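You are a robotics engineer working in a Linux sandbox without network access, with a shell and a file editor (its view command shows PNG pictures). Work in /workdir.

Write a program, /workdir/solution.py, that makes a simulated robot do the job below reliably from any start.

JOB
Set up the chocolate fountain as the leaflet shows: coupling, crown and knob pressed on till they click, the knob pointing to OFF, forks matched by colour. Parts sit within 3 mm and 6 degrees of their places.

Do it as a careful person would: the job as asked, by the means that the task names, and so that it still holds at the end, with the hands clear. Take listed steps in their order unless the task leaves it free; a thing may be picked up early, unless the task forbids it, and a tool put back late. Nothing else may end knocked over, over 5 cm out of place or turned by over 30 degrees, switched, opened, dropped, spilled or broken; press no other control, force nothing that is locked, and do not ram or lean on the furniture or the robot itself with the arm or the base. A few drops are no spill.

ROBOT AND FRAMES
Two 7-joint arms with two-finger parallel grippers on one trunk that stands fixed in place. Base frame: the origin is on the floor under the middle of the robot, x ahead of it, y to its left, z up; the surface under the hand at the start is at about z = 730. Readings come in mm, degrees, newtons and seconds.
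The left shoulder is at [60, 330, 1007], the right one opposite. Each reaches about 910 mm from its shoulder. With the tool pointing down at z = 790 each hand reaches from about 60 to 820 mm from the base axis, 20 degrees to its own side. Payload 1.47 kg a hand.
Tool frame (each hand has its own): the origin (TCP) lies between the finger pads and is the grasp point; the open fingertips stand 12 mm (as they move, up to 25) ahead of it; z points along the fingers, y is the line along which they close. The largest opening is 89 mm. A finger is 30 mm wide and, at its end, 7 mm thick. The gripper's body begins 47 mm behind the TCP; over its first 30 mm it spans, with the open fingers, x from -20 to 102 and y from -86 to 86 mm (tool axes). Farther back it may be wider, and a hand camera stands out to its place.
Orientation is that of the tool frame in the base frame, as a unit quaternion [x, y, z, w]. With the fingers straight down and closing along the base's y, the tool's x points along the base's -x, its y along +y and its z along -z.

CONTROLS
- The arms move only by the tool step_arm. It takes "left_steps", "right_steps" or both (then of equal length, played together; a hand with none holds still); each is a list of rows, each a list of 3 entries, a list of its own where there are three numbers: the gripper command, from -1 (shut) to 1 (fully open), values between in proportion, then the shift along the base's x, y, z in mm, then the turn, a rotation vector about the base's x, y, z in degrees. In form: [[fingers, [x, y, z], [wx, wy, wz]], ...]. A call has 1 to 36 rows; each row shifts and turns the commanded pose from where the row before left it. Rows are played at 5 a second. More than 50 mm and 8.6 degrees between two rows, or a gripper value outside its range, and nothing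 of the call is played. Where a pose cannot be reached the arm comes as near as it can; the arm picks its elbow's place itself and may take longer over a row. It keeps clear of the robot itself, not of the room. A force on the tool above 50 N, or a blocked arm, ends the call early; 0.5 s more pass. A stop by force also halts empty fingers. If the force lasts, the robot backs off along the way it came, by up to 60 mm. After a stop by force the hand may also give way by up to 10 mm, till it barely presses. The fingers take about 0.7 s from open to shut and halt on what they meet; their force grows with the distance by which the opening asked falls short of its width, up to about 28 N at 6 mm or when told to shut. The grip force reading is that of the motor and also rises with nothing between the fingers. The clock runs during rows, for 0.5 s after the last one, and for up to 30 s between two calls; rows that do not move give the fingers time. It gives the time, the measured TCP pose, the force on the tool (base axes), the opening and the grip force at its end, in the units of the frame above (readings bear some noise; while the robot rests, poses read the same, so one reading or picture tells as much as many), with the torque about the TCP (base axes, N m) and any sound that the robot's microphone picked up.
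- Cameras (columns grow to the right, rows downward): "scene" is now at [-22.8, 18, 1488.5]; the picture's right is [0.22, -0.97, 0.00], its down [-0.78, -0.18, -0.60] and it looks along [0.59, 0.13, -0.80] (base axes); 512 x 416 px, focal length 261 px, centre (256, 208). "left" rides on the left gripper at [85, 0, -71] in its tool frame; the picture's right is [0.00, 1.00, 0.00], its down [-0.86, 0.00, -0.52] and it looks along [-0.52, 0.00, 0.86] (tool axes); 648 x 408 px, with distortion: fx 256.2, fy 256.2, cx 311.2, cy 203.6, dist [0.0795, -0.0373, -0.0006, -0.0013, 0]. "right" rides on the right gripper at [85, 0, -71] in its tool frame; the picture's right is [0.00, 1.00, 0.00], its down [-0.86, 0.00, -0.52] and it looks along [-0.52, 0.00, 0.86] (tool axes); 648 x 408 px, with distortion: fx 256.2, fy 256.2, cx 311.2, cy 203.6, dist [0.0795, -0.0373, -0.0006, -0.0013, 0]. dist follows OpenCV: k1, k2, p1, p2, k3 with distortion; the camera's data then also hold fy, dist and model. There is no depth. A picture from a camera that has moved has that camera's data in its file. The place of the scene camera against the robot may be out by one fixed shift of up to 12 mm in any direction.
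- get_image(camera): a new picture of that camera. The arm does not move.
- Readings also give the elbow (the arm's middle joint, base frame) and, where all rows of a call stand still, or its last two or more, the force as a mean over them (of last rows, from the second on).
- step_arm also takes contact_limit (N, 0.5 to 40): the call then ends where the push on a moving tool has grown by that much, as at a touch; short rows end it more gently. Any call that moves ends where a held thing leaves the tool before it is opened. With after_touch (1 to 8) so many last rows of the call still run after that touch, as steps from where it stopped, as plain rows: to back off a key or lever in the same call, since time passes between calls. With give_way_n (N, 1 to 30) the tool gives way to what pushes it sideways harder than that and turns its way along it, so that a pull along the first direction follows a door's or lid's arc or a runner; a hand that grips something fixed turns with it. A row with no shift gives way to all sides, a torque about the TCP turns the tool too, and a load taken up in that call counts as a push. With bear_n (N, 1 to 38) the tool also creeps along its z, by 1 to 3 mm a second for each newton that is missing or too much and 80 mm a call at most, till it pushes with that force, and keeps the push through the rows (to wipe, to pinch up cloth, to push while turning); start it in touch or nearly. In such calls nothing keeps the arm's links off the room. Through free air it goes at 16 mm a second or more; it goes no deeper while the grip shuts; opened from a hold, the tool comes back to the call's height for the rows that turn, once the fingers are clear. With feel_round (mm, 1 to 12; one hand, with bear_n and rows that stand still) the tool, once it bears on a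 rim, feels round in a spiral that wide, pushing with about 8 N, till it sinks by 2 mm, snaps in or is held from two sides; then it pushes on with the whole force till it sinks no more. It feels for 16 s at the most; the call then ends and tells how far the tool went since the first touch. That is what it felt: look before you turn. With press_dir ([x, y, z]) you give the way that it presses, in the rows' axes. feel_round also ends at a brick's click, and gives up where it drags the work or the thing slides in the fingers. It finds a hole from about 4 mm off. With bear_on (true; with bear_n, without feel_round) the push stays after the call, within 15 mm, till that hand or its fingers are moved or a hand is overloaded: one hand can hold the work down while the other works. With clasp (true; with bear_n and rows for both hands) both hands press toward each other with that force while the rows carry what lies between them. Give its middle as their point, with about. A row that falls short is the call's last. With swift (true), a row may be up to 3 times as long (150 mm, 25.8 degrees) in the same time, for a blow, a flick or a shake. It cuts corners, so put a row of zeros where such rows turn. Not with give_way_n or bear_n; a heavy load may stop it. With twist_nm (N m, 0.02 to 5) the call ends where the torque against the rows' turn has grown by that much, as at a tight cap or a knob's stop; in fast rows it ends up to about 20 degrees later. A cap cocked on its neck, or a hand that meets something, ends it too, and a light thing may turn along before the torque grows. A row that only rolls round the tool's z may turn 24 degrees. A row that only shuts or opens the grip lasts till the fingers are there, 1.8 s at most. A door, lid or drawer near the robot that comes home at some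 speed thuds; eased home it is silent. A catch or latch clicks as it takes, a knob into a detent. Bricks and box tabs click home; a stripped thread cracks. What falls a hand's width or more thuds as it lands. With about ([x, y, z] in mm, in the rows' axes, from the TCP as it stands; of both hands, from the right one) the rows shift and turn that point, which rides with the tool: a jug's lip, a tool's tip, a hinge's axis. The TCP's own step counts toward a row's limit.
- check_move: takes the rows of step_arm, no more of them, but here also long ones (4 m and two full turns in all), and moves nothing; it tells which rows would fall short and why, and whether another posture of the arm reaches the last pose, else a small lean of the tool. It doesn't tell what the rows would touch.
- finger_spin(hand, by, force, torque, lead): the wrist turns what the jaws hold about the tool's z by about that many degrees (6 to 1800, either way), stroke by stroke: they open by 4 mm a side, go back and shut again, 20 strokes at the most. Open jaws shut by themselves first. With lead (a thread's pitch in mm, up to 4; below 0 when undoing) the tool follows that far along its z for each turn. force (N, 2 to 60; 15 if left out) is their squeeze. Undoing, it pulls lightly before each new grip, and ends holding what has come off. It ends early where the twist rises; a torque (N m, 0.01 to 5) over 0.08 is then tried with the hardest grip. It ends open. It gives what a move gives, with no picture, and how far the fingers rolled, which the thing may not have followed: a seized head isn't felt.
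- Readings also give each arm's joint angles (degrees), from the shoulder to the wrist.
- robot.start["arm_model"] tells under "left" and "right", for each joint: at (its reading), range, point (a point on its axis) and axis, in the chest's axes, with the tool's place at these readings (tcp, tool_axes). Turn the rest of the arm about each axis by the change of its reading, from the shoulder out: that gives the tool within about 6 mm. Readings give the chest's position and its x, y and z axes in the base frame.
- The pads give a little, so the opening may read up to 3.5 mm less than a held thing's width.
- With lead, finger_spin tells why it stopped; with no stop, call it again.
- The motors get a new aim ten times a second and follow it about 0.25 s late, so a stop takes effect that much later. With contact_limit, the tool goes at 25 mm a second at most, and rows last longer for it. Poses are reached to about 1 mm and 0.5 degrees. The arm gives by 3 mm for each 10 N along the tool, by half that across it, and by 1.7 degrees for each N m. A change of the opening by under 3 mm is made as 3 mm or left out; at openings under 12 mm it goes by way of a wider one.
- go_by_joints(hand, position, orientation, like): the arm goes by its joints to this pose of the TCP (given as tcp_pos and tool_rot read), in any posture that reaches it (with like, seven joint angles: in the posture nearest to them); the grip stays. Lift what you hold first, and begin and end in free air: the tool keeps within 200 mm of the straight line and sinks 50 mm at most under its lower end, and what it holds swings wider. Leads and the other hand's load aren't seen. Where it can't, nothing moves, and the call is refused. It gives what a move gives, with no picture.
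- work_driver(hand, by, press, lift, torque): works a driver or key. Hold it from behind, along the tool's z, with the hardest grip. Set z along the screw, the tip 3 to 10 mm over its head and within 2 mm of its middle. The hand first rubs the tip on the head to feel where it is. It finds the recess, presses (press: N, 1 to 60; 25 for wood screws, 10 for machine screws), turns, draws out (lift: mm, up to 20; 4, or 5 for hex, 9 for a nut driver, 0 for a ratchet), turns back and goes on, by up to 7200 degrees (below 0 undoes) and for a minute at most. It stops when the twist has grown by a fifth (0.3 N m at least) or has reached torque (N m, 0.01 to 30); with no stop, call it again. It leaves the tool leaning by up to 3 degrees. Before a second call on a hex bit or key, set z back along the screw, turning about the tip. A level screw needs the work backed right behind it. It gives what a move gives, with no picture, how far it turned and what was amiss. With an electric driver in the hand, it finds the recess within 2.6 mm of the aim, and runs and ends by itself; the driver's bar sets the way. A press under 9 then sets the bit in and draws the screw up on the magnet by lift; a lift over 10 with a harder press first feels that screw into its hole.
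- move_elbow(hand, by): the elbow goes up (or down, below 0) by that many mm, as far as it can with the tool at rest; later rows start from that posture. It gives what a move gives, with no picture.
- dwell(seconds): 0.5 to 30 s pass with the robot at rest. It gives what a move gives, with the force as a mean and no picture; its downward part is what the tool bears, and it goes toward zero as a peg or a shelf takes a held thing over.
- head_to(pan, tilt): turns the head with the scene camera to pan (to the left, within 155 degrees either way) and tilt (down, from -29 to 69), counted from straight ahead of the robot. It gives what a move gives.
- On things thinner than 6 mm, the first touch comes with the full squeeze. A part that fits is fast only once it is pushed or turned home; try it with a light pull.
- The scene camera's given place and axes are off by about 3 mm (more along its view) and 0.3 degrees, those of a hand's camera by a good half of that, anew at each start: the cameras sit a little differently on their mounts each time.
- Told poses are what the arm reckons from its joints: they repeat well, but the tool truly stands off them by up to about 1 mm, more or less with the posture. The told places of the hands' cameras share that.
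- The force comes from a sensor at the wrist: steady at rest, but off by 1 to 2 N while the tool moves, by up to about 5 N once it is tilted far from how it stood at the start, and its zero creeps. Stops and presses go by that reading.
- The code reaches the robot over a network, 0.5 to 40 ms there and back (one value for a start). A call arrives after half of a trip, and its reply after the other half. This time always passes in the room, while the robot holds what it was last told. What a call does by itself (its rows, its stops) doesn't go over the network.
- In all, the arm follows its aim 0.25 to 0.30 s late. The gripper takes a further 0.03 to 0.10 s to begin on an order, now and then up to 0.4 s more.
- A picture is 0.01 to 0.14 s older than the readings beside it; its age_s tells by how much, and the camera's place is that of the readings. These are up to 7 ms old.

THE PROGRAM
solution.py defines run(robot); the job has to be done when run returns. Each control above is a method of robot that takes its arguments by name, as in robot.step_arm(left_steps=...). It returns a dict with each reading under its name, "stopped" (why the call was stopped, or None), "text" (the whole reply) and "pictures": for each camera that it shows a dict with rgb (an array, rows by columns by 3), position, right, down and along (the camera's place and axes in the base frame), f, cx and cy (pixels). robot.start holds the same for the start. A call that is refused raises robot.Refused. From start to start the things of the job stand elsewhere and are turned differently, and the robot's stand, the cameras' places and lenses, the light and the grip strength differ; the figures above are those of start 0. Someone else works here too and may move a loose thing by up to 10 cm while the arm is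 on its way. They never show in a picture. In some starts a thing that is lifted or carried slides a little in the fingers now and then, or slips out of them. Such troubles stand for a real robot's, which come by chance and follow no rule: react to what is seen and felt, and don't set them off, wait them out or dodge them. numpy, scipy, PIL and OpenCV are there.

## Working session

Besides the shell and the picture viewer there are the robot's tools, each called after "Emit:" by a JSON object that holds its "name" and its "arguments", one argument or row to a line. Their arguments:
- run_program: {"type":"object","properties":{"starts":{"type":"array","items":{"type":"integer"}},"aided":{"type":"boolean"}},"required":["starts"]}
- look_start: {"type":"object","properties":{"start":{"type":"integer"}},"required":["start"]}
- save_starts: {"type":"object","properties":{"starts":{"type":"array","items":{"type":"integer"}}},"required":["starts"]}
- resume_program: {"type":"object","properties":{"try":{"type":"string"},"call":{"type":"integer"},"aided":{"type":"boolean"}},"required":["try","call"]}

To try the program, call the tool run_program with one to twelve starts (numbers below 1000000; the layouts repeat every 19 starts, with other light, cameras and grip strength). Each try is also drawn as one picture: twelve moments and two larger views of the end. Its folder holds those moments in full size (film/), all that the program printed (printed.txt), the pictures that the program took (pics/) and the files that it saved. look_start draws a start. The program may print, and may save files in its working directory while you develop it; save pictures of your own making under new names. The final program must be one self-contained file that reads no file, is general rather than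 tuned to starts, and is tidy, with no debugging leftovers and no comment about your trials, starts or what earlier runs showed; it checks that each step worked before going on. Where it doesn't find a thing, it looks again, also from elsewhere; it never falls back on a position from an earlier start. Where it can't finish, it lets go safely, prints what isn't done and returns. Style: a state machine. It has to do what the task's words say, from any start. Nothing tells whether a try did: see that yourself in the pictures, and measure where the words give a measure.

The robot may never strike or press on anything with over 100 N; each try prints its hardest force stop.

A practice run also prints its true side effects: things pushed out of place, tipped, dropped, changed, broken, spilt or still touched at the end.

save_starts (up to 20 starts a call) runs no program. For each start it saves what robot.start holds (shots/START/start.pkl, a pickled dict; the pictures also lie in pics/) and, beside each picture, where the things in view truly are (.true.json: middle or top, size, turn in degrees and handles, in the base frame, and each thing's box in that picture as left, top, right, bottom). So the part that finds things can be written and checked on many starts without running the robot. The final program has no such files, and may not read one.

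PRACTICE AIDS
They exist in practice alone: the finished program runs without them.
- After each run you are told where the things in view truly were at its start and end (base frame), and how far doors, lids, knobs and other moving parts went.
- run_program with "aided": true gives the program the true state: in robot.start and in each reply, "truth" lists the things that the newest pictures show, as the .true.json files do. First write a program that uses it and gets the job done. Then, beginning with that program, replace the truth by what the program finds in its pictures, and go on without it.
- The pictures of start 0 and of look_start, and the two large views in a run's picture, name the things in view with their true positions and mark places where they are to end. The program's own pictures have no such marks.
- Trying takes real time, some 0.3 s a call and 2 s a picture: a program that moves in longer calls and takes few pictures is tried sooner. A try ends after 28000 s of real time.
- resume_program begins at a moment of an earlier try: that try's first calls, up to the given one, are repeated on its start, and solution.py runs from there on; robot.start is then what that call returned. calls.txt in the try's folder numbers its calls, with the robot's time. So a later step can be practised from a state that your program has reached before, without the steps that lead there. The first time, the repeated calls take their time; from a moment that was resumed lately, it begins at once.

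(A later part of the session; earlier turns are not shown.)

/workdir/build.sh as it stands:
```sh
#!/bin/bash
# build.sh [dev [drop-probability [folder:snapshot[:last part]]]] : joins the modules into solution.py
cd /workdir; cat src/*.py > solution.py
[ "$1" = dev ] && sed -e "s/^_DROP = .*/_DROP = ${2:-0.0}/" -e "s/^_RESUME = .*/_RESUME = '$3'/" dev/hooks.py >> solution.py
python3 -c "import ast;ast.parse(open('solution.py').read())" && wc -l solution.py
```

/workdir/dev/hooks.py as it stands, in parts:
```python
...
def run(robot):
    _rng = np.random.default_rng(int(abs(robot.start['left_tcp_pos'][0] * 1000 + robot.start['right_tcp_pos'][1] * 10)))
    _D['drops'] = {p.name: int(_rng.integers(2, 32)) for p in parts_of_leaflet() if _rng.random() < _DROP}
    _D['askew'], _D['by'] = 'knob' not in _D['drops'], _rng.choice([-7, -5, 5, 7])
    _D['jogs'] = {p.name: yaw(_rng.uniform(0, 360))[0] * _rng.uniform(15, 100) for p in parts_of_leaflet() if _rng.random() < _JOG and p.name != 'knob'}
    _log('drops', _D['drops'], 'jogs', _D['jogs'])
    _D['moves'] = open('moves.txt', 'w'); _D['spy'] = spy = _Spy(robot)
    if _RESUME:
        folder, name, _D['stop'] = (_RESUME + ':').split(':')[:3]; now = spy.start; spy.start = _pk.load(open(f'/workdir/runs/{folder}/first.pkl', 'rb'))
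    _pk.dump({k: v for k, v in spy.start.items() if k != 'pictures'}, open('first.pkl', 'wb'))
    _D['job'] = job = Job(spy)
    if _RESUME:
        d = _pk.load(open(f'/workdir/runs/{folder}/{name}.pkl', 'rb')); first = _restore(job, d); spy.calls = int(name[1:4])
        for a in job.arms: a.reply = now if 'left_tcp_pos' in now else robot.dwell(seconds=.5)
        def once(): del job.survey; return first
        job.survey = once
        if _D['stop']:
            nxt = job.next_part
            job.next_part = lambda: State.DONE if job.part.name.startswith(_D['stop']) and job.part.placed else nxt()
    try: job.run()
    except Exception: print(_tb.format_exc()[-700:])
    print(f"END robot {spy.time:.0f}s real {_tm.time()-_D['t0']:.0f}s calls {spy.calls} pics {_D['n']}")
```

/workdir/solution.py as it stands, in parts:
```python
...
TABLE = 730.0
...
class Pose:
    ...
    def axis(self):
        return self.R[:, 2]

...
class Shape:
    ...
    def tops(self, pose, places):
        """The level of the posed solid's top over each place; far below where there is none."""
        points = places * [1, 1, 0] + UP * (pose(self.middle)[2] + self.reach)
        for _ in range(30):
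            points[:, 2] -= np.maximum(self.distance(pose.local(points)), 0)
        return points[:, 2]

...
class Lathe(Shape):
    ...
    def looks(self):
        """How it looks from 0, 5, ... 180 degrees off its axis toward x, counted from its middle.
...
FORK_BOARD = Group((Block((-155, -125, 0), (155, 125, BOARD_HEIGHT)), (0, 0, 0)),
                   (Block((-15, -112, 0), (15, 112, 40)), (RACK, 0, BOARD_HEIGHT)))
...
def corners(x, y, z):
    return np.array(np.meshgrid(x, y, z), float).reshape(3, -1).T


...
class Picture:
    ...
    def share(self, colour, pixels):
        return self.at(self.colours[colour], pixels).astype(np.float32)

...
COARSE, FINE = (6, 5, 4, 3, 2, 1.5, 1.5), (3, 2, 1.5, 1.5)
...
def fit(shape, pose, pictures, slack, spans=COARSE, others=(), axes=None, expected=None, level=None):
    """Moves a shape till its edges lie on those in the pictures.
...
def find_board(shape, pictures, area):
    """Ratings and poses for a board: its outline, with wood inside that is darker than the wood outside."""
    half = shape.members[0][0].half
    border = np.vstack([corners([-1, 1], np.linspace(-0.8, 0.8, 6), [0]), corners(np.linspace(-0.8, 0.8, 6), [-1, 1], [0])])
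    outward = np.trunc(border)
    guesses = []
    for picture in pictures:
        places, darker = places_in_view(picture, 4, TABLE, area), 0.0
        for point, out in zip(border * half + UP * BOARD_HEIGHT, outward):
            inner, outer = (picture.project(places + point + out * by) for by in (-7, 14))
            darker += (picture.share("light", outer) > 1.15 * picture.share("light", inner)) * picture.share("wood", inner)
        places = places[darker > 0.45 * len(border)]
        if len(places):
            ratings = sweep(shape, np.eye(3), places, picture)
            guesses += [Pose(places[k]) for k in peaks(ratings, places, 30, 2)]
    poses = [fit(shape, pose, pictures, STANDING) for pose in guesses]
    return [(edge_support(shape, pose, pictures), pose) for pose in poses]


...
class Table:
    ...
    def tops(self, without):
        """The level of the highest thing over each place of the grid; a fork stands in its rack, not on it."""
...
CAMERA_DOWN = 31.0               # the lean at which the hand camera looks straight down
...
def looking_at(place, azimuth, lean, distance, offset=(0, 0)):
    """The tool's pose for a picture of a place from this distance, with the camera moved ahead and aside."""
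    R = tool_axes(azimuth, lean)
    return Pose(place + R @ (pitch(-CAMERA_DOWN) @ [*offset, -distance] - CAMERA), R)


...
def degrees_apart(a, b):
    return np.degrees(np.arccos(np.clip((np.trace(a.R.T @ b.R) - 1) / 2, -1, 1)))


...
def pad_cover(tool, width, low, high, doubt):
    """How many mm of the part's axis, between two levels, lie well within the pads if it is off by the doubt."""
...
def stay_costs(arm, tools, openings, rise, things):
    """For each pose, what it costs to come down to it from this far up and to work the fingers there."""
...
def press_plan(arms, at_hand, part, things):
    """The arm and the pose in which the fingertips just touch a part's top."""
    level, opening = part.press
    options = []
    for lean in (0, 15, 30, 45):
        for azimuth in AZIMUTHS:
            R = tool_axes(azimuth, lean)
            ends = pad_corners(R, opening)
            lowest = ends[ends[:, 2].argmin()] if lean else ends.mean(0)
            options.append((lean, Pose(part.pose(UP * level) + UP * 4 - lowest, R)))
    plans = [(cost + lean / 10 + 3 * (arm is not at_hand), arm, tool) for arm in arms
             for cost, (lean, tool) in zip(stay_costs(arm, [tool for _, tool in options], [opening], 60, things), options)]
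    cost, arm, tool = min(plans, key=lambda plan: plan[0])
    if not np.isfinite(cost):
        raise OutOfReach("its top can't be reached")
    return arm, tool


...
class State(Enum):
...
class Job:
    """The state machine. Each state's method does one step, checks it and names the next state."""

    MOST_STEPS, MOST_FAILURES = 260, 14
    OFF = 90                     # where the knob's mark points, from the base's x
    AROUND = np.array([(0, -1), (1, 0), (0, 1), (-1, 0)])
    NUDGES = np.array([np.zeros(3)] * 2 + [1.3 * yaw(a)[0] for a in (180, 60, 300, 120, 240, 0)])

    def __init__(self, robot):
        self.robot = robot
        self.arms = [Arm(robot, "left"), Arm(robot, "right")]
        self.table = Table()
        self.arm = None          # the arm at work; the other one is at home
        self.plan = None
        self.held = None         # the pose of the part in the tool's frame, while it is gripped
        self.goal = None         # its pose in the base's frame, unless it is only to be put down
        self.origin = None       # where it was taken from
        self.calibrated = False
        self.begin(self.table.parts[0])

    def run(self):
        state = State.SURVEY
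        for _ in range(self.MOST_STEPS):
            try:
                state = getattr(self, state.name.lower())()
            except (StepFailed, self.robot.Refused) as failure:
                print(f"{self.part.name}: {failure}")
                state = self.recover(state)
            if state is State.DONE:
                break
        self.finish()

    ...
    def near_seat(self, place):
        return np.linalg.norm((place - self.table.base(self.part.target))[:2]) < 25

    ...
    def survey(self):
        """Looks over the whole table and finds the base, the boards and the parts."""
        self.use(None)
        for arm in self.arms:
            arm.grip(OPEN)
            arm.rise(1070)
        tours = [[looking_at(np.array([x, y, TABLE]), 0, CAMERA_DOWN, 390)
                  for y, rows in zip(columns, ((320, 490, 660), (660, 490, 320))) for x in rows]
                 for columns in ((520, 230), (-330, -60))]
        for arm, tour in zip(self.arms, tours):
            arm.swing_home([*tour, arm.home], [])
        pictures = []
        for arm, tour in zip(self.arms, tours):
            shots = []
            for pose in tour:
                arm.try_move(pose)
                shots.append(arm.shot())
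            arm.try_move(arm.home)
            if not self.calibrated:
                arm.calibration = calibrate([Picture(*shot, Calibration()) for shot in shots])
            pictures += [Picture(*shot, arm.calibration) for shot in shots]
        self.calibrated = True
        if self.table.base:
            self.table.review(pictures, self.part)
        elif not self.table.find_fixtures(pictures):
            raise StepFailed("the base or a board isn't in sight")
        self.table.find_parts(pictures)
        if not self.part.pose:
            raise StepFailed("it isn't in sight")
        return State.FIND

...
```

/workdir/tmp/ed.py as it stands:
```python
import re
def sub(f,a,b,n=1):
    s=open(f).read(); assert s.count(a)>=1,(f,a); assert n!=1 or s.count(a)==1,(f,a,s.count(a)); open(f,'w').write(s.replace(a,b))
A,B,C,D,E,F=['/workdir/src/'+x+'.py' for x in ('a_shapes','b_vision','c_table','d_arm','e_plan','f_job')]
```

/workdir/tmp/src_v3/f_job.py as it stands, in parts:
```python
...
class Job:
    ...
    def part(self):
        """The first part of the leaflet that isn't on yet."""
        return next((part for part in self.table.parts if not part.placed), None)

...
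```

```bash
cd /workdir && grep -n -E "spans|expected|COARSE|FINE" solution.py | cut -c1-170; awk '{ if (length($0) > 120) print FNR": "$0 }' solution.py | cut -c1-175
```

```text
626:COARSE, FINE = (6, 5, 4, 3, 2, 1.5, 1.5), (3, 2, 1.5, 1.5)
634:def fit(shape, pose, pictures, slack, spans=COARSE, others=(), axes=None, expected=None, level=None):
637:    slack tells how far it is likely to lie from the expected pose: three shifts and three
640:    expected = expected or pose
641:    axes = np.kron(np.eye(2), expected.R if axes is None else axes)
643:    for span in spans:
664:        back = np.r_[expected(shape.middle) - pivot, Rotation.from_matrix(expected.R @ pose.R.T).as_rotvec()]
852:     border = np.vstack([corners([-1, 1], np.linspace(-0.8, 0.8, 6), [0]), corners(np.linspace(-0.8, 0.8, 6), [-1, 1], [0])])
859:             darker += (picture.share("light", outer) > 1.15 * picture.share("light", inner)) * picture.share("wood", inner)
926:             near, chance = cv2.GaussianBlur(edges, (0, 0), pixels_wide), cv2.blur(edges, (int(4 * pixels_wide + 11) | 1,) * 2)
934:                 q = (picture.lens @ picture.camera.R.T @ frames).astype(np.float32) @ shape.looks[np.round(polar / 5).astype(int)]
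935:                 rim, along, face = np.split((q[:, :2] / np.maximum(q[:, 2:], 1)).transpose(0, 2, 1), [count, 2 * count], axis=1)
963:     """Fitted poses near a guess, each with a bonus that is higher if it touches one of the levels or is steady on it."""
981:     return pose.tilt > 10 and any(other.tops(at, places).max() > TABLE + 25 for other, at in others if other is not FORK_BOARD)
1081:         """Measures the base and the boards anew and forgets the loose parts, except one, that have left their places."""
1132:         rating = np.minimum(room - part.shape.reach, 70) - np.linalg.norm(ground[:, :2] - (460, part.pose.p[1] / 2), axis=1) / 5
1423:             cost += [4 * (np.linalg.norm(pose.p - shunned.p) < 100 and degrees_apart(pose, shunned) < 25) for pose in poses]
1424:         return np.where((spare > 10) & (spare < 430) & (np.abs(roll) < 150) & (bend < 135) & (apart > 230), cost, np.inf)
1638:                 yield tool, lean, pad_cover(tool, width, low, high, 1) * (past / 22 if thin else 1), max(0.0, 2 - bottom)
1697:         holds = [hold for hold in (spin @ grasp.tool for spin in spins) if not lying or abs((pose @ hold).R[2, 1]) < 0.55]
1781:              for cost, (lean, tool) in zip(stay_costs(arm, [tool for _, tool in options], [opening], 60, things), options)]
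2216:         if self.clicked or self.goal and failed in (State.CARRY, State.SEAT, State.PRESS) and self.near_seat(self.last_seen):
2220:         return State.SURVEY if self.last_seen is None or failed is not State.SURVEY and len(part.ghosts) % 2 else State.SEARCH
```

```bash
cd /workdir/tmp && python3 - <<'EOF'
from ed import *
sub(B,'''COARSE, FINE = (6, 5, 4, 3, 2, 1.5, 1.5), (3, 2, 1.5, 1.5)
''','''SPANS = (6, 5, 4, 3, 2, 1.5, 1.5)                # how many pixels off an edge is looked for, round by round
''')
sub(B,'''def fit(shape, pose, pictures, slack, spans=COARSE, others=(), axes=None, expected=None, level=None):''','''def fit(shape, expected, pictures, slack, others=(), axes=None, level=None):''')
sub(B,'''    expected = expected or pose
    axes = np.kron''','''    pose, axes = expected, np.kron''')
sub(B,'''    pose, axes = expected, np.kron(np.eye(2), expected.R if axes is None else axes)
''','''    pose, axes = expected, np.kron(np.eye(2), expected.R if axes is None else axes)
''')
sub(B,'for span in spans:','for span in SPANS:')
sub(B,'''    half = shape.members[0][0].half
    border = np.vstack([corners([-1, 1], np.linspace(-0.8, 0.8, 6), [0]), corners(np.linspace(-0.8, 0.8, 6), [-1, 1], [0])])
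''','''    half, along = shape.members[0][0].half, np.linspace(-0.8, 0.8, 6)
    border = np.vstack([corners([-1, 1], along, [0]), corners(along, [-1, 1], [0])])
''')
sub(B,'''            darker += (picture.share("light", outer) > 1.15 * picture.share("light", inner)) * picture.share("wood", inner)
''','''            lighter_outside = picture.share("light", outer) > 1.15 * picture.share("light", inner)
            darker += lighter_outside * picture.share("wood", inner)
''')
sub(B,'''            near, chance = cv2.GaussianBlur(edges, (0, 0), pixels_wide), cv2.blur(edges, (int(4 * pixels_wide + 11) | 1,) * 2)
            telling = near.astype(np.int16) - chance
''','''            chance = cv2.blur(edges, (int(4 * pixels_wide + 11) | 1,) * 2)
            telling = cv2.GaussianBlur(edges, (0, 0), pixels_wide).astype(np.int16) - chance
''')
sub(B,'''                q = (picture.lens @ picture.camera.R.T @ frames).astype(np.float32) @ shape.looks[np.round(polar / 5).astype(int)]
                rim, along, face = np.split((q[:, :2] / np.maximum(q[:, 2:], 1)).transpose(0, 2, 1), [count, 2 * count], axis=1)
''','''                looks = shape.looks[np.round(polar / 5).astype(int)]
                q = (picture.lens @ picture.camera.R.T @ frames).astype(np.float32) @ looks
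                pixels = (q[:, :2] / np.maximum(q[:, 2:], 1)).transpose(0, 2, 1)
                rim, along, face = np.split(pixels, [count, 2 * count], axis=1)
''')
sub(B,'''    """Fitted poses near a guess, each with a bonus that is higher if it touches one of the levels or is steady on it."""''','''    """Fitted poses near a guess, each with a bonus that is higher if it touches a level or is steady on it."""''')
sub(C,'''    return pose.tilt > 10 and any(other.tops(at, places).max() > TABLE + 25 for other, at in others if other is not FORK_BOARD)
''','''    under = (other.tops(at, places).max() for other, at in others if other is not FORK_BOARD)
    return pose.tilt > 10 and any(level > TABLE + 25 for level in under)
''')
sub(C,'''        """Measures the base and the boards anew and forgets the loose parts, except one, that have left their places."""''','''        """Measures the base and the boards anew; forgets the loose parts, except one, that have left their places."""''')
sub(C,'''        rating = np.minimum(room - part.shape.reach, 70) - np.linalg.norm(ground[:, :2] - (460, part.pose.p[1] / 2), axis=1) / 5
''','''        away = np.linalg.norm(ground[:, :2] - (460, part.pose.p[1] / 2), axis=1)
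        rating = np.minimum(room - part.shape.reach, 70) - away / 5
''')
sub(D,'''            cost += [4 * (np.linalg.norm(pose.p - shunned.p) < 100 and degrees_apart(pose, shunned) < 25) for pose in poses]
        return np.where((spare > 10) & (spare < 430) & (np.abs(roll) < 150) & (bend < 135) & (apart > 230), cost, np.inf)
''','''            cost += [4 * (np.linalg.norm(pose.p - shunned.p) < 100 and degrees_apart(pose, shunned) < 25)
                     for pose in poses]
        in_reach = (spare > 10) & (spare < 430) & (np.abs(roll) < 150) & (bend < 135) & (apart > 230)
        return np.where(in_reach, cost, np.inf)
''')
sub(E,'''                yield tool, lean, pad_cover(tool, width, low, high, 1) * (past / 22 if thin else 1), max(0.0, 2 - bottom)
''','''                cover = pad_cover(tool, width, low, high, 1) * (past / 22 if thin else 1)
                yield tool, lean, cover, max(0.0, 2 - bottom)
''')
sub(E,'''        holds = [hold for hold in (spin @ grasp.tool for spin in spins) if not lying or abs((pose @ hold).R[2, 1]) < 0.55]
        holds = [hold for hold in holds if (pose @ hold).axis[2] < -0.3]
''','''        holds = [hold for hold in (spin @ grasp.tool for spin in spins)
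                 if (pose @ hold).axis[2] < -0.3 and (not lying or abs((pose @ hold).R[2, 1]) < 0.55)]
''')
sub(E,'''    plans = [(cost + lean / 10 + 3 * (arm is not at_hand), arm, tool) for arm in arms
             for cost, (lean, tool) in zip(stay_costs(arm, [tool for _, tool in options], [opening], 60, things), options)]
''','''    leans, tools = zip(*options)
    plans = [(cost + lean / 10 + 3 * (arm is not at_hand), arm, tool) for arm in arms
             for cost, lean, tool in zip(stay_costs(arm, tools, [opening], 60, things), leans, tools)]
''')
sub(F,'''        if self.clicked or self.goal and failed in (State.CARRY, State.SEAT, State.PRESS) and self.near_seat(self.last_seen):
            return State.CHECK
        if part.pose:
            return State.FIND
        return State.SURVEY if self.last_seen is None or failed is not State.SURVEY and len(part.ghosts) % 2 else State.SEARCH
''','''        under_way = self.goal and failed in (State.CARRY, State.SEAT, State.PRESS)
        if self.clicked or under_way and self.near_seat(self.last_seen):
            return State.CHECK
        if part.pose:
            return State.FIND
        look_widely = self.last_seen is None or failed is not State.SURVEY and len(part.ghosts) % 2
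        return State.SURVEY if look_widely else State.SEARCH
''')
sub(F,'''        self.calibrated = False
''','''        self.surveys = 0
''')
sub(F,'''        """Looks over the whole table and finds the base, the boards and the parts."""''','''        """Looks over the whole table, each time from other places, and finds the base, the boards and the parts."""''')
sub(F,'''        tours = [[looking_at(np.array([x, y, TABLE]), 0, CAMERA_DOWN, 390)
''','''        shift = self.SURVEY_SHIFTS[self.surveys % len(self.SURVEY_SHIFTS)]
        tours = [[looking_at(np.array([x, y, TABLE]) + shift, 0, CAMERA_DOWN, 390)
''')
sub(F,'''            if not self.calibrated:
''','''            if not self.surveys:
''')
sub(F,'''        self.calibrated = True
''','''        self.surveys += 1
''')
sub(F,'''    NUDGES =''','''    SURVEY_SHIFTS = np.array([(0, 0, 0), (40, 45, 0), (-20, -45, 0), (40, -45, 0), (-20, 45, 0)])
    NUDGES =''')
EOF
cd .. && ./build.sh && awk '{ if (length($0) > 120) print FNR": "$0 }' solution.py | cut -c1-175; grep -n "fit(" solution.py | grep -v "def \|refit" | cut -c1-150; sed -n '/^def fit/,/^def edge_support/p' solution.py
```

```text
2252 solution.py
756:    fits = [(1.17, fit(shape, pose, [picture], GRIPPED, axes=axes))]
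757:    fits += [(1 - by / 150, fit(shape, pose.shifted(-UP * by), [picture], SLID, axes=axes)) for by in (0, 4, 9)]
825:    poses = [fit(BASE, pose, pictures, STANDING) for _, pose in sorted(guesses, key=lambda g: -g[0])[:5]]
864:    poses = [fit(shape, pose, pictures, STANDING) for pose in guesses]
967:    fits = [(0.94, fit(shape, guess, pictures, FREE, others=others))]
974:            fits.append((1.0, fit(shape, touching, pictures, FREE, others=others, level=level)))
976:            fits.append((1.08, fit(shape, steady, pictures, STANDING, others=others, axes=np.eye(3))))
1062:        pose = fit(BASE, guess, pictures, (4, 4, 1.5, 0.1, 0.1, 2), others=others)
1103:            pose = fit(part.shape, guess, [picture], (4, 4, 1.5, 3, 3, 0.01), others=others)
1175:            guess = along_handle(part, fit(FORK, guess, pictures, FREE, others=others), pictures, others)
1962:        pose = fit(part.shape, part.pose, [picture], (3, 3, 1, 1, 1, 0.01), others=others, axes=np.eye(3))
def fit(shape, expected, pictures, slack, others=(), axes=None, level=None):
    """Moves a shape till its edges lie on those in the pictures.

    slack tells how far it is likely to lie from the expected pose: three shifts and three
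    turns, along the given axes (its own if left out). With a level, it rests on that level.
    """
    pose, axes = expected, np.kron(np.eye(2), expected.R if axes is None else axes)
    stiffness = axes @ np.diag(np.r_[slack[:3], np.radians(slack[3:])] ** -2.0) @ axes.T
    for span in SPANS:
        pivot = pose(shape.middle)
        rows, gaps, trust = [], [], []
        for picture in pictures:
            points, pixels, normals, weights = picture.outline(shape, pose, others)
            if len(points) < 8:
                continue
            offsets, clear = picture.nearest_edges(pixels, normals, span)
            gain = np.stack([((picture.project(points + 0.1 * step) - pixels) * normals).sum(1) * 10
                             for step in np.eye(3)], axis=1)
            rows.append(np.hstack([gain, np.cross(points - pivot, gain)]))
            gaps.append(offsets)
            trust.append(weights * clear * min(1.0, 60 / weights.sum()))
        if not rows:
            break
        if level is not None:
            foot = pose(shape.lowest(pose.R))
            rows.append([np.r_[UP, np.cross(foot - pivot, UP)] / 4])
            gaps.append([(level - foot[2]) / 4])
            trust.append([30.0])
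        rows, gaps, trust = np.vstack(rows), np.concatenate(gaps), np.concatenate(trust)
        back = np.r_[expected(shape.middle) - pivot, Rotation.from_matrix(expected.R @ pose.R.T).as_rotvec()]
        step = np.zeros(6)
        for scale in (span, span / 2, span / 3):
            weighted = rows.T * trust / (1 + ((gaps - rows @ step) / scale) ** 2)
            step = np.linalg.solve(weighted @ rows + stiffness, weighted @ gaps + stiffness @ back)
        pose = pose.turned(Rotation.from_rotvec(step[3:]).as_matrix(), pivot).shifted(step[:3])
    return pose


def edge_support(shape, pose, pictures, others=()):
```

```bash
cd /workdir/tmp && python3 - <<'EOF'
from ed import *
sub(F,'''            except (StepFailed, self.robot.Refused) as failure:''','''            except (StepFailed, self.robot.Refused, ValueError) as failure:''')
EOF
cd .. && ./build.sh dev 1.0 && sed -i -e "s/int(_rng.integers(2, 32)) for p in parts_of_leaflet() if _rng.random() < _DROP}/int(_rng.integers(8, 40)) for p in parts_of_leaflet() if p.shape is CUP}/" -e "s/^_JOG = .*/_JOG = 0.12/" solution.py && grep -n "^_JOG\|^_DROP\|_D\['drops'\] =" solution.py | cut -c1-160
```

```text
2418 solution.py
2366:_DROP = 1.0
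2384:_JOG = 0.12
2399:    _D['drops'] = {p.name: int(_rng.integers(8, 40)) for p in parts_of_leaflet() if p.shape is CUP}
```

Emit:
{"name": "run_program", "arguments": {
  "starts": [219,220,222,225,226],
  "aided": true
}}

```text
start 219: the program ran to its end; ended at 1263 s after 745 calls; force stops 0; side effects: none; picture: runs/026_start219/film.png
truly, at the start (base frame, mm): fountain base middle [523.0, 57.0, 766.0], turned -92.0 degrees; fountain basin middle [563.0, 379.0, 759.0], turned 176.0 degrees; fountain auger middle [550.0, -340.0, 796.0], turned -90.0 degrees; fountain tower middle [585.0, -406.0, 793.0], turned 109.0 degrees; large tier middle [635.0, -190.0, 753.0], turned -90.0 degrees; middle tier middle [502.0, -180.0, 753.0], turned -90.0 degrees; small tier middle [456.0, -350.0, 753.0], turned -78.0 degrees; cup of raspberries middle [402.0, 478.0, 761.0], turned -6.0 degrees; cup of marshmallows middle [375.0, 393.0, 757.0], turned 167.0 degrees; fondue fork middle [679.0, 454.0, 801.0], turned -90.0 degrees; fondue fork middle [679.0, 286.0, 801.0], turned -90.0 degrees; fondue fork middle [679.0, 398.0, 801.0], turned -90.0 degrees; drive coupling middle [385.0, -76.0, 740.0], turned 156.0 degrees; fountain crown middle [538.0, -265.0, 749.0], turned -90.0 degrees; control knob middle [403.0, -246.0, 749.0], turned 57.0 degrees; tier board middle [550.0, -245.0, 741.0], turned -90.0 degrees
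truly, at the end (base frame, mm): fountain base middle [523.0, 57.0, 766.0], turned -92.0 degrees; fountain basin middle [545.0, 55.0, 809.0], turned 174.0 degrees; fountain auger middle [545.0, 55.0, 860.0], turned -91.0 degrees; fountain tower middle [545.0, 55.0, 857.0], turned 138.0 degrees; large tier middle [545.0, 54.0, 840.0], turned -92.0 degrees; middle tier middle [545.0, 54.0, 868.0], turned -88.0 degrees; small tier middle [544.0, 55.0, 896.0], turned -80.0 degrees; cup of raspberries middle [487.0, 171.0, 760.0], turned 75.0 degrees; cup of marshmallows middle [479.0, -55.0, 760.0], turned -179.0 degrees; fondue fork middle [562.0, 185.0, 810.0], turned -92.0 degrees; fondue fork middle [600.0, 150.0, 811.0], turned -107.0 degrees; fondue fork middle [594.0, -42.0, 810.0], turned -112.0 degrees; fondue fork middle [555.0, -75.0, 811.0], turned -92.0 degrees; fountain crown middle [545.0, 55.0, 921.0], turned -92.0 degrees; control knob middle [452.0, 59.0, 759.0], turned -93.0 degrees; basin board middle [550.0, 370.0, 755.0], turned -90.0 degrees
tower: stopped in row 8 (right hand): the held thing left the tool; the commanded pose is now the measured one
raspberries: injected drop
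marshmallows: injected drop
marshmallows: the grip is not as wide as the part
The fountain is set up.
END robot 1263s real 2142s calls 745 pics 195

start 220: the program ran to its end; ended at 1012 s after 600 calls; force stops 0; side effects: none; picture: runs/026_start220/film.png
truly, at the start (base frame, mm): fountain base middle [561.0, 125.0, 766.0], turned -93.0 degrees; fountain basin middle [612.0, 390.0, 759.0], turned -90.0 degrees; fountain auger middle [600.0, -290.0, 796.0], turned -90.0 degrees; fountain tower middle [785.0, -328.0, 793.0], turned 6.0 degrees; large tier middle [685.0, -140.0, 753.0], turned -90.0 degrees; middle tier middle [552.0, -130.0, 753.0], turned -90.0 degrees; small tier middle [471.0, -284.0, 753.0], turned -25.0 degrees; cup of raspberries middle [715.0, 582.0, 751.0], turned 38.0 degrees; cup of marshmallows middle [543.0, 585.0, 751.0], turned -8.0 degrees; fondue fork middle [729.0, 392.0, 801.0], turned -90.0 degrees; fondue fork middle [729.0, 504.0, 801.0], turned -90.0 degrees; fondue fork middle [729.0, 336.0, 801.0], turned -90.0 degrees; fondue fork middle [729.0, 448.0, 801.0], turned -90.0 degrees; drive coupling middle [408.0, -90.0, 740.0], turned 148.0 degrees; fountain crown middle [588.0, -215.0, 749.0], turned -90.0 degrees; control knob middle [434.0, -177.0, 744.0], turned -123.0 degrees
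truly, at the end (base frame, mm): fountain base middle [561.0, 126.0, 766.0], turned -93.0 degrees; fountain basin middle [583.0, 125.0, 809.0], turned -92.0 degrees; fountain auger middle [583.0, 125.0, 860.0], turned -92.0 degrees; fountain tower middle [582.0, 125.0, 857.0], turned 2.0 degrees; large tier middle [582.0, 125.0, 840.0], turned -93.0 degrees; middle tier middle [582.0, 126.0, 868.0], turned -93.0 degrees; small tier middle [582.0, 125.0, 896.0], turned -27.0 degrees; cup of raspberries middle [527.0, 241.0, 760.0], turned -36.0 degrees; cup of marshmallows middle [515.0, 14.0, 760.0], turned -38.0 degrees; fondue fork middle [603.0, 253.0, 811.0], turned -93.0 degrees; fondue fork middle [637.0, 219.0, 810.0], turned -109.0 degrees; fondue fork middle [630.0, 28.0, 811.0], turned -93.0 degrees; fondue fork middle [590.0, -6.0, 810.0], turned -90.0 degrees; fountain crown middle [582.0, 125.0, 921.0], turned -92.0 degrees; control knob middle [490.0, 129.0, 759.0], turned -93.0 degrees; basin board middle [600.0, 420.0, 755.0], turned -90.0 degrees
raspberries: injected drop
marshmallows: injected drop
The fountain is set up.
END robot 1012s real 1775s calls 600 pics 150

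start 222: the program ran to its end; ended at 1285 s after 698 calls; force stops 0; side effects: none; picture: runs/026_start222/film.png
truly, at the start (base frame, mm): fountain base middle [571.0, 73.0, 766.0], turned -93.0 degrees; fountain basin middle [612.0, 340.0, 759.0], turned -90.0 degrees; fountain auger middle [600.0, -340.0, 796.0], turned -90.0 degrees; fountain tower middle [652.0, -436.0, 793.0], turned -119.0 degrees; large tier middle [685.0, -190.0, 753.0], turned -90.0 degrees; middle tier middle [552.0, -180.0, 753.0], turned -90.0 degrees; small tier middle [517.0, -425.0, 743.0], turned 145.0 degrees; cup of raspberries middle [646.0, 487.0, 761.0], turned 43.0 degrees; cup of marshmallows middle [415.0, 434.0, 751.0], turned -47.0 degrees; fondue fork middle [729.0, 342.0, 801.0], turned -90.0 degrees; fondue fork middle [729.0, 454.0, 801.0], turned -90.0 degrees; fondue fork middle [729.0, 286.0, 801.0], turned -90.0 degrees; fondue fork middle [729.0, 398.0, 801.0], turned -90.0 degrees; drive coupling middle [459.0, -168.0, 750.0], turned -91.0 degrees; fountain crown middle [512.0, -309.0, 749.0], turned 0.0 degrees; control knob middle [429.0, -212.0, 739.0], turned -68.0 degrees
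truly, at the end (base frame, mm): fountain base middle [571.0, 73.0, 766.0], turned -93.0 degrees; fountain basin middle [594.0, 70.0, 809.0], turned -91.0 degrees; fountain auger middle [604.0, 74.0, 861.0], turned -96.0 degrees; fountain tower middle [522.0, 72.0, 853.0], turned -105.0 degrees; large tier middle [685.0, -190.0, 753.0], turned -90.0 degrees; middle tier middle [522.0, -213.0, 753.0], turned -89.0 degrees; small tier middle [517.0, -425.0, 743.0], turned 145.0 degrees; cup of raspberries middle [646.0, 487.0, 761.0], turned 43.0 degrees; cup of marshmallows middle [415.0, 434.0, 751.0], turned -47.0 degrees; fondue fork middle [729.0, 342.0, 801.0], turned -90.0 degrees; fondue fork middle [729.0, 454.0, 801.0], turned -90.0 degrees; fondue fork middle [729.0, 286.0, 801.0], turned -90.0 degrees; fondue fork middle [729.0, 398.0, 801.0], turned -90.0 degrees; drive coupling middle [594.0, 72.0, 805.0], turned -120.0 degrees; fountain crown middle [512.0, -309.0, 749.0], turned 0.0 degrees; control knob middle [500.0, 77.0, 759.0], turned -93.0 degrees
tower: it caught on the way down
tower: it caught on the way down
tower: it slipped
tower: it doesn't sit at its place
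tower: it isn't in sight
tower: it isn't in sight
tower: it isn't where it was
tower: it isn't in sight
tower: it isn't in sight
tower: it isn't in sight
tower: it isn't where it was
tower: it isn't where it was
tower: it isn't where it was
tower: it isn't in sight
Not done: tower, large tier, middle tier, small tier, crown, raspberries, marshmallows, green fork, blue fork, yellow fork, red fork
END robot 1285s real 2311s calls 698 pics 222

start 225: the program ran to its end; ended at 969 s after 573 calls; force stops 0; side effects: none; picture: runs/026_start225/film.png
truly, at the start (base frame, mm): fountain base middle [497.0, 160.0, 766.0], turned -95.0 degrees; fountain basin middle [462.0, 440.0, 759.0], turned -90.0 degrees; fountain auger middle [450.0, -240.0, 796.0], turned -90.0 degrees; fountain tower middle [535.0, -307.0, 793.0], turned -37.0 degrees; large tier middle [535.0, -90.0, 753.0], turned -90.0 degrees; middle tier middle [402.0, -80.0, 753.0], turned -90.0 degrees; small tier middle [354.0, -292.0, 750.0], turned 34.0 degrees; cup of raspberries middle [365.0, 622.0, 751.0], turned 22.0 degrees; cup of marshmallows middle [285.0, 434.0, 759.0], turned -117.0 degrees; fondue fork middle [579.0, 442.0, 801.0], turned -90.0 degrees; fondue fork middle [579.0, 554.0, 801.0], turned -90.0 degrees; fondue fork middle [579.0, 386.0, 801.0], turned -90.0 degrees; fondue fork middle [579.0, 498.0, 801.0], turned -90.0 degrees; drive coupling middle [277.0, -34.0, 740.0], turned -133.0 degrees; fountain crown middle [438.0, -165.0, 749.0], turned -90.0 degrees; control knob middle [328.0, -125.0, 749.0], turned -90.0 degrees
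truly, at the end (base frame, mm): fountain base middle [497.0, 160.0, 766.0], turned -95.0 degrees; fountain basin middle [520.0, 158.0, 809.0], turned -95.0 degrees; fountain auger middle [519.0, 159.0, 860.0], turned -79.0 degrees; fountain tower middle [520.0, 158.0, 857.0], turned -42.0 degrees; large tier middle [519.0, 158.0, 840.0], turned -95.0 degrees; middle tier middle [520.0, 158.0, 868.0], turned -95.0 degrees; small tier middle [520.0, 158.0, 896.0], turned 59.0 degrees; cup of raspberries middle [467.0, 276.0, 760.0], turned 36.0 degrees; cup of marshmallows middle [448.0, 50.0, 760.0], turned -155.0 degrees; fondue fork middle [541.0, 289.0, 811.0], turned -95.0 degrees; fondue fork middle [578.0, 249.0, 811.0], turned -125.0 degrees; fondue fork middle [564.0, 59.0, 810.0], turned -96.0 degrees; fondue fork middle [519.0, 28.0, 810.0], turned -94.0 degrees; fountain crown middle [520.0, 158.0, 921.0], turned -94.0 degrees; control knob middle [427.0, 166.0, 759.0], turned -94.0 degrees; basin board middle [450.0, 470.0, 755.0], turned -90.0 degrees
raspberries: injected drop
marshmallows: injected drop
The fountain is set up.
END robot 969s real 1793s calls 573 pics 131

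start 226: the program ran to its end; ended at 1052 s after 598 calls; force stops 0; side effects: none; picture: runs/026_start226/film.png
truly, at the start (base frame, mm): fountain base middle [512.0, 168.0, 766.0], turned -89.0 degrees; fountain basin middle [562.0, 440.0, 759.0], turned -90.0 degrees; fountain auger middle [550.0, -240.0, 796.0], turned -90.0 degrees; fountain tower middle [739.0, -274.0, 793.0], turned 58.0 degrees; large tier middle [635.0, -90.0, 753.0], turned -90.0 degrees; middle tier middle [502.0, -80.0, 753.0], turned -90.0 degrees; small tier middle [398.0, -197.0, 753.0], turned 94.0 degrees; cup of raspberries middle [420.0, 454.0, 761.0], turned -24.0 degrees; cup of marshmallows middle [575.0, 583.0, 761.0], turned -61.0 degrees; fondue fork middle [679.0, 442.0, 801.0], turned -90.0 degrees; fondue fork middle [679.0, 386.0, 801.0], turned -90.0 degrees; fondue fork middle [679.0, 498.0, 801.0], turned -90.0 degrees; drive coupling middle [371.0, -59.0, 739.0], turned 128.0 degrees; fountain crown middle [607.0, -204.0, 749.0], turned 119.0 degrees; control knob middle [428.0, -125.0, 749.0], turned -90.0 degrees; tier board middle [550.0, -145.0, 741.0], turned -90.0 degrees
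truly, at the end (base frame, mm): fountain base middle [512.0, 168.0, 766.0], turned -89.0 degrees; fountain basin middle [535.0, 168.0, 809.0], turned -89.0 degrees; fountain auger middle [535.0, 168.0, 861.0], turned -88.0 degrees; fountain tower middle [535.0, 168.0, 857.0], turned 57.0 degrees; large tier middle [535.0, 169.0, 840.0], turned -89.0 degrees; middle tier middle [535.0, 169.0, 868.0], turned -89.0 degrees; small tier middle [535.0, 168.0, 896.0], turned 95.0 degrees; cup of raspberries middle [471.0, 281.0, 760.0], turned 15.0 degrees; cup of marshmallows middle [474.0, 54.0, 760.0], turned -80.0 degrees; fondue fork middle [546.0, 298.0, 811.0], turned -89.0 degrees; fondue fork middle [584.0, 264.0, 811.0], turned -105.0 degrees; fondue fork middle [587.0, 74.0, 811.0], turned -89.0 degrees; fondue fork middle [546.0, 39.0, 810.0], turned -89.0 degrees; fountain crown middle [535.0, 168.0, 921.0], turned 120.0 degrees; control knob middle [441.0, 167.0, 759.0], turned -90.0 degrees; basin board middle [550.0, 470.0, 755.0], turned -90.0 degrees
raspberries: injected drop
marshmallows: the left arm can't take it all the way
marshmallows: injected drop
The fountain is set up.
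END robot 1052s real 1887s calls 598 pics 143
```

```bash
cd /workdir && head -1 runs/026_start222/log.txt; awk '/^CARRY coupling/,/^SURVEY tower/' runs/026_start222/log.txt | cut -c1-235 | head -120
```

```text
drops {'raspberries': 8, 'marshmallows': 8} jogs {'green fork': array([ 82.1, -14. ,   0. ])}
CARRY coupling [#99 p24 188s real 476s]
   aim held [ 1.7 -0.1 19.6] [ 53.3  -0.1 -20.9] [566.4  48.1 842.3] t1.7 err[0.4 0.1 0.3] tt1 base[593.2  71.6 730.5] -3.3 err[-0.3 -0.1]
   aim held [ 1.7 -0.1 19.8] [ 53.1  -0.1 -21.5] [593.2  72.  841.8] t0.8 err[ 1.2 -0.  -0.2] tt1 base[593.6  71.7 730.4] -3.2 err[ 0.1 -0.1]
SEAT coupling [#105 p26 198s real 492s]
   #107 204s step r {'contact_limit': 12} p[579.8  59.4 814.1] F[-2.2 -1.7 10.7] o20.3 j[-5, 65, 49, 121, 0, -56, -46] 
   left 4.2
PRESS coupling [#110 p26 208s real 505s]
   #116 226s step r {'contact_limit': 14} p[594.1  73.1 846.8] F[-0.2 -0.5  1.6] o0.0 j[7, 61, 57, 65, -49, 76, 28] ['stopped in row 24 (right hand): TOUCH']
   #117 230s step r {'contact_limit': 22} p[594.4  72.7 842.4] F[-2.3 -1.7 14.9] o0.0 j[6, 61, 56, 66, -49, 76, 29] ['heard: snap']
CHECK coupling [#119 p26 231s real 532s]
   on_seat 0.64 off[ 0.2  0.1 -0.5] t2.6
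   goal [593.3  71.8 804.2] t0.1 err[ 0.3 -0.2  0.2] tt0 clicked True State.FIND [([790.0, 818.0], -120.0)]
FIND basin [#121 p27 233s real 535s]
   search basin 0.67 [612.3 340.9 760.2] t0.0 err[0.3 0.9 1.2] tt0 2s
   recognise basin 0.67 [612.3 340.9 760.2] t0.0 err[0.3 0.9 1.2] tt0 2s
   [612.3 340.9 760.2] t0.0 err[0.3 0.9 1.2] tt0 plan left c2.2 lean10 az-30>-33 short0.0
PICK basin [#127 p29 243s real 549s]
    check_move every row is in reach
   #132 251s step l {'contact_limit': 6} p[618.1 337.  773.6] F[0.  0.3 0.4] o70.0 j[-66, 70, 77, 110, -78, 62, 11] 
   [612.4 340.2 760.8] t0.2 err[0.4 0.2 1.8] tt0 open 58.3 held [-8.5 -0.  11.2] [  9.8   0.1 -56.5]
CARRY basin [#134 p30 254s real 562s]
   aim held [-8.6  0.1 11.1] [  9.9   0.1 -56.4] [507.4 128.4 862.4] t0.2 err[0.4 0.4 0.4] tt0 base[593.4  71.7 730.5] -3.5 err[-0.1  0. ]
   aim held [-8.5  0.1 11.2] [  9.8   0.3 -56.5] [593.8  71.1 863.1] t0.2 err[-0.2  0.1  1.1] tt0 base[594.1  71.6 730.6] -3.6 err[ 0.6 -0. ]
SEAT basin [#139 p32 261s real 574s]
   #141 270s step l {'contact_limit': 4.0} p[599.4  68.2 823.4] F[ 0.3 -0.1  0.1] o58.3 j[-32, 65, 77, 101, -72, 65, 31] ['stopped in row 31 (left hand): TOUCH']
   left 0.8
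CHECK basin [#143 p32 272s real 588s]
   on_seat 0.68 off[-0.2  0.1  0.3] t0.4
   goal [594.   71.9 810.7] t0.1 err[ 1.  -0.1  1.7] tt0 clicked False State.FIND [([790.0, 829.0], -94.0)]
FIND auger [#145 p33 274s real 590s]
   search auger 0.56 [ 600.4 -339.8  796. ] t0.0 err[ 0.4  0.2 -0. ] tt0 1s
   recognise auger 0.56 [ 600.4 -339.8  796. ] t0.0 err[ 0.4  0.2 -0. ] tt0 1s
   [ 600.4 -339.8  796. ] t0.0 err[ 0.4  0.2 -0. ] tt0 plan right c0.4 lean30 az15>11 short0.0
PICK auger [#151 p35 283s real 601s]
    check_move every row is in reach
   #156 291s step r {'contact_limit': 6} p[ 598.2 -340.2  824.2] F[-0.2  0.1  0.6] o33.7 j[-78, 52, 73, 128, -89, 29, 40] 
   [ 600.7 -339.3  796.3] t0.2 err[0.7 0.7 0.3] tt0 open 21.6 held [-11.8   0.   25.4] [ 28.8   0.1 -49.5]
CARRY auger [#158 p36 294s real 612s]
   aim held [-11.9   0.1  25.4] [ 28.4   0.2 -49.8] [558.5  64.6 899.8] t0.6 err[ 0.5 -0.4 -0.2] tt0 base[593.6  71.7 730.1] -3.3 err[ 0.1 -0.1]
   aim held [-11.8   0.1  25.4] [ 28.4   0.2 -49.8] [594.   71.5 899.1] t0.2 err[1.  0.5 0.1] tt1 base[593.7  71.9 730.1] -3.3 err[0.3 0.2]
SEAT auger [#164 p38 303s real 627s]
   #166 309s step r {'contact_limit': 4.0} p[592.   71.8 888. ] F[-0.2  0.   1. ] o21.6 j[-8, 47, 62, 98, -78, 52, 74] ['stopped in row 25 (right hand): TOUCH']
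   left 0.1
CHECK auger [#168 p38 312s real 640s]
   on_seat 0.54 off[0.4 0.4 0.8] t0.5
   goal [593.1  71.6 860.3] t0.1 err[ 0.1 -0.4  0.3] tt0 clicked False State.FIND [([804.0, 916.0], -93.0)]
FIND tower [#170 p39 313s real 642s]
   search tower 0.45 [ 652.5 -435.8  792.3] t0.0 err[ 0.5  0.2 -0.7] tt0 1s
   recognise tower 0.45 [ 652.5 -435.8  792.3] t0.0 err[ 0.5  0.2 -0.7] tt0 2s
   [ 652.5 -435.8  792.3] t0.0 err[ 0.5  0.2 -0.7] tt0 plan right c0.6 lean30 az-0>12 short0.0
PICK tower [#174 p41 319s real 652s]
    check_move every row is in reach
   #179 327s step r {'contact_limit': 6} p[ 650.8 -436.   836.1] F[-0.2 -0.1  0.5] o49.7 j[-75, 51, 68, 116, -81, 31, 40] 
   [ 652.3 -435.8  791.9] t0.2 err[ 0.3  0.2 -1.1] tt0 open 37.3 held [-20.8   0.   39. ] [ 28.8  -0.2 -49.5]
CARRY tower [#181 p42 330s real 663s]
   aim held [-20.1  -0.1  39.4] [ 28.   -0.8 -50. ] [ 545.1   62.4 1004.6] t0.7 err[ 1.1  0.4 19.6] tt1 base[593.6  72.2 730. ] -3.3 err[0.1 0.5]
   aim held [-20.4  -0.2  39.2] [ 28.   -0.8 -50. ] [ 593.2   71.5 1003.6] t0.3 err[ 0.2 -0.5 20.6] tt1 base[593.1  72.2 730.1] -3.2 err[-0.4  0.4]
SEAT tower [#185 p44 337s real 676s]
   #187 346s step r {'contact_limit': 4.0} p[591.9  70.7 985.9] F[ 0.   0.  -0.6] o37.3 j[-11, 39, 68, 93, -64, 57, 64] 
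   #188 354s step r {'contact_limit': 4.0} p[592.3  70.4 928.2] F[-0.2 -0.4 -0.5] o37.3 j[-9, 43, 64, 97, -70, 52, 69] 
   #189 355s step r {'contact_limit': 4.0} p[592.1  71.  922.2] F[ 0.1 -0.4  1.1] o37.3 j[-9, 44, 64, 97, -72, 53, 70] ['stopped in row 7 (right hand): TOUCH']
   left 21.0
   left 21.0
   aim held [-19.3  -0.1  39.8] [ 28.2  -0.8 -49.9] [594.7  72.1 882.5] t0.5 err[ 1.7  0.1 19.5] tt1 base[593.7  71.9 730.1] -3.3 err[0.2 0.2]
   #193 360s step r {'contact_limit': 8.0} p[590.9  70.7 921.7] F[-0.5  0.5  1.2] o37.3 j[-9, 43, 64, 98, -72, 52, 71] ['stopped in row 9 (right hand): TOUCH']
   left 20.5
   left 20.5
   aim held [-19.5  -0.3  39.7] [ 28.7  -1.  -49.6] [593.4  71.4 882.6] t0.2 err[ 1.4  0.4 19.6] tt0 base[593.4  71.7 730.3] -3.3 err[-0.1  0. ]
   #197 364s step r {'contact_limit': 8.0} p[589.7  70.4 921.6] F[-0.2  0.3  0.8] o37.3 j[-10, 42, 63, 99, -72, 50, 72] ['stopped in row 9 (right hand): TOUCH']
   left 20.2
   left 20.2
   aim held [-19.6  -0.3  39.7] [ 28.4  -1.2 -49.7] [592.1  71.9 882. ] t0.0 err[ 1.1  0.9 20. ] tt0 base[593.6  71.8 730.3] -3.3 err[0.2 0.1]
   #201 369s step r {'contact_limit': 8.0} p[591.9  68.8 921.4] F[-0.1 -0.3  0.9] o37.3 j[-9, 42, 63, 98, -71, 51, 71] ['stopped in row 8 (right hand): TOUCH']
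   left 20.0
   left 20.0
   aim held [-19.6  -0.2  39.7] [ 28.8  -1.1 -49.5] [594.4  70.4 881.7] t0.4 err[ 1.4  0.4 19.7] tt0 base[593.5  72.1 730.1] -3.3 err[0.1 0.4]
   #205 373s step r {'contact_limit': 8.0} p[591.4  71.2 921.3] F[-0.5 -0.3  1.1] o37.3 j[-9, 42, 62, 98, -72, 50, 71] ['stopped in row 9 (right hand): TOUCH']
   left 20.0
   left 20.0
   aim held [-19.8  -0.2  39.6] [ 29.   -1.2 -49.4] [593.4  72.6 882.4] t0.1 err[ 0.4  0.6 19.4] tt0 base[593.4  71.9 730.2] -3.3 err[-0.   0.2]
   #209 377s step r {'contact_limit': 8.0} p[590.7  68.7 921.6] F[-0.1  0.3  0.8] o37.3 j[-10, 41, 62, 99, -71, 49, 72] ['stopped in row 8 (right hand): TOUCH']
   left 20.2
   left 20.2
   aim held [-20.   -0.1  39.6] [ 29.1  -1.2 -49.3] [593.2  70.7 881.8] t0.4 err[ 1.2  0.7 19.8] tt0 base[593.5  71.8 730.2] -3.3 err[0.  0.1]
   #213 382s step r {'contact_limit': 8.0} p[589.9  71.2 921.2] F[-0.5 -0.4  1. ] o37.3 j[-8, 41, 62, 99, -71, 50, 71] ['stopped in row 8 (right hand): TOUCH']
   left 19.7
   left 19.7
   aim held [-19.8  -0.1  39.8] [ 29.1  -1.3 -49.4] [592.6  72.4 881.4] t0.3 err[ 0.6  0.4 19.4] tt0 base[593.6  71.9 730. ] -3.3 err[0.1 0.1]
   #217 386s step r {'contact_limit': 8.0} p[591.4  70.6 921.2] F[-0.6  0.   0.9] o37.3 j[-8, 41, 61, 99, -72, 48, 72] ['stopped in row 9 (right hand): TOUCH']
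   left 19.9
   left 19.9
   aim held [-20.2  -0.1  39.5] [ 29.5  -1.6 -49.1] [594.5  70.7 881.7] t0.6 err[ 0.5  0.7 19.7] tt1 base[593.6  71.9 730.2] -3.3 err[0.2 0.2]
>>> tower: it caught on the way down
CARRY tower [#220 p52 391s real 797s]
   aim held [-20.   -0.1  39.7] [ 29.3  -1.5 -49.2] [ 545.4   62.8 1004.2] t0.6 err[ 1.4  0.8 19.2] tt1 base[593.6  72.3 730.1] -3.2 err[0.1 0.5]
   aim held [-19.6  -0.3  39.9] [ 30.   -1.8 -48.8] [ 594.    72.2 1004.2] t1.2 err[ 2.   1.2 19.2] tt1 base[593.6  72.8 730.1] -3.3 err[0.1 1.1]
SEAT tower [#226 p54 396s real 809s]
   #228 405s step r {'contact_limit': 4.0} p[589.5  69.7 985.8] F[-0.3  0.  -0.5] o37.3 j[-11, 36, 66, 97, -64, 52, 66] 
   #229 413s step r {'contact_limit': 4.0} p[589.3  69.6 928.7] F[-0.1 -0.2 -0.6] o37.3 j[-9, 39, 61, 100, -70, 47, 72] 
   #230 415s step r {'contact_limit': 4.0} p[589.6  69.9 921.7] F[0.1 0.  1.1] o37.3 j[-9, 39, 60, 100, -71, 46, 73] ['stopped in row 8 (right hand): TOUCH']
   left 20.4
   left 20.4
   aim held [-19.5  -0.4  39.9] [ 30.6  -1.9 -48.4] [593.1  72.4 882.5] t0.6 err[ 2.1  1.4 19.5] tt1 base[593.5  72.2 730.2] -3.3 err[0.  0.5]
   #234 419s step r {'contact_limit': 8.0} p[589.4  69.8 921.4] F[-0.3  0.5  1. ] o37.3 j[-9, 39, 59, 101, -72, 45, 74] ['stopped in row 9 (right hand): TOUCH']
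   left 20.1
   left 20.1
   aim held [-19.9  -0.5  39.7] [ 31.5  -2.1 -47.8] [592.6  71.9 881.7] t0.7 err[ 1.6  0.9 19.7] tt1 base[593.3  72.  730.1] -3.3 err[-0.2  0.3]
   #238 424s step r {'contact_limit': 8.0} p[587.2  69.  921.5] F[0.9 0.3 1. ] o37.3 j[-9, 38, 59, 102, -73, 44, 75] ['stopped in row 8 (right hand): TOUCH']
   left 20.4
   left 20.4
   aim held [-19.2  -0.6  40.1] [ 31.2  -2.  -48. ] [592.3  72.4 882. ] t0.4 err[ 1.3  1.4 19. ] tt1 base[593.6  72.1 730. ] -3.3 err[0.2 0.4]
   #242 428s step r {'contact_limit': 8.0} p[590.2  66.6 921.3] F[-0.4  0.8  1.4] o37.3 j[-9, 38, 58, 102, -72, 44, 74] ['stopped in row 9 (right hand): TOUCH']
   left 20.3
   left 20.3
   aim held [-19.4  -0.7  39.9] [ 31.1  -1.8 -48.1] [594.6  69.6 882.3] t0.4 err[ 1.6  0.6 19.3] tt1 base[593.6  72.  730. ] -3.4 err[0.2 0.4]
   #246 432s step r {'contact_limit': 8.0} p[590.7  71.5 921.3] F[-0.1 -0.5  1.2] o37.3 j[-7, 38, 58, 101, -72, 45, 74] ['stopped in row 8 (right hand): TOUCH']
   left 20.3
   left 20.3
   aim held [-20.3  -0.6  39.3] [ 31.8  -1.9 -47.7] [593.6  74.  882.1] t0.5 err[ 0.6  1.  20.1] tt0 base[593.1  72.1 730.3] -3.3 err[-0.4  0.4]
   #250 437s step r {'contact_limit': 8.0} p[589.5  67.1 921.5] F[0.  0.5 1.1] o37.3 j[-8, 37, 58, 102, -72, 44, 74] ['stopped in row 8 (right hand): TOUCH']
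```

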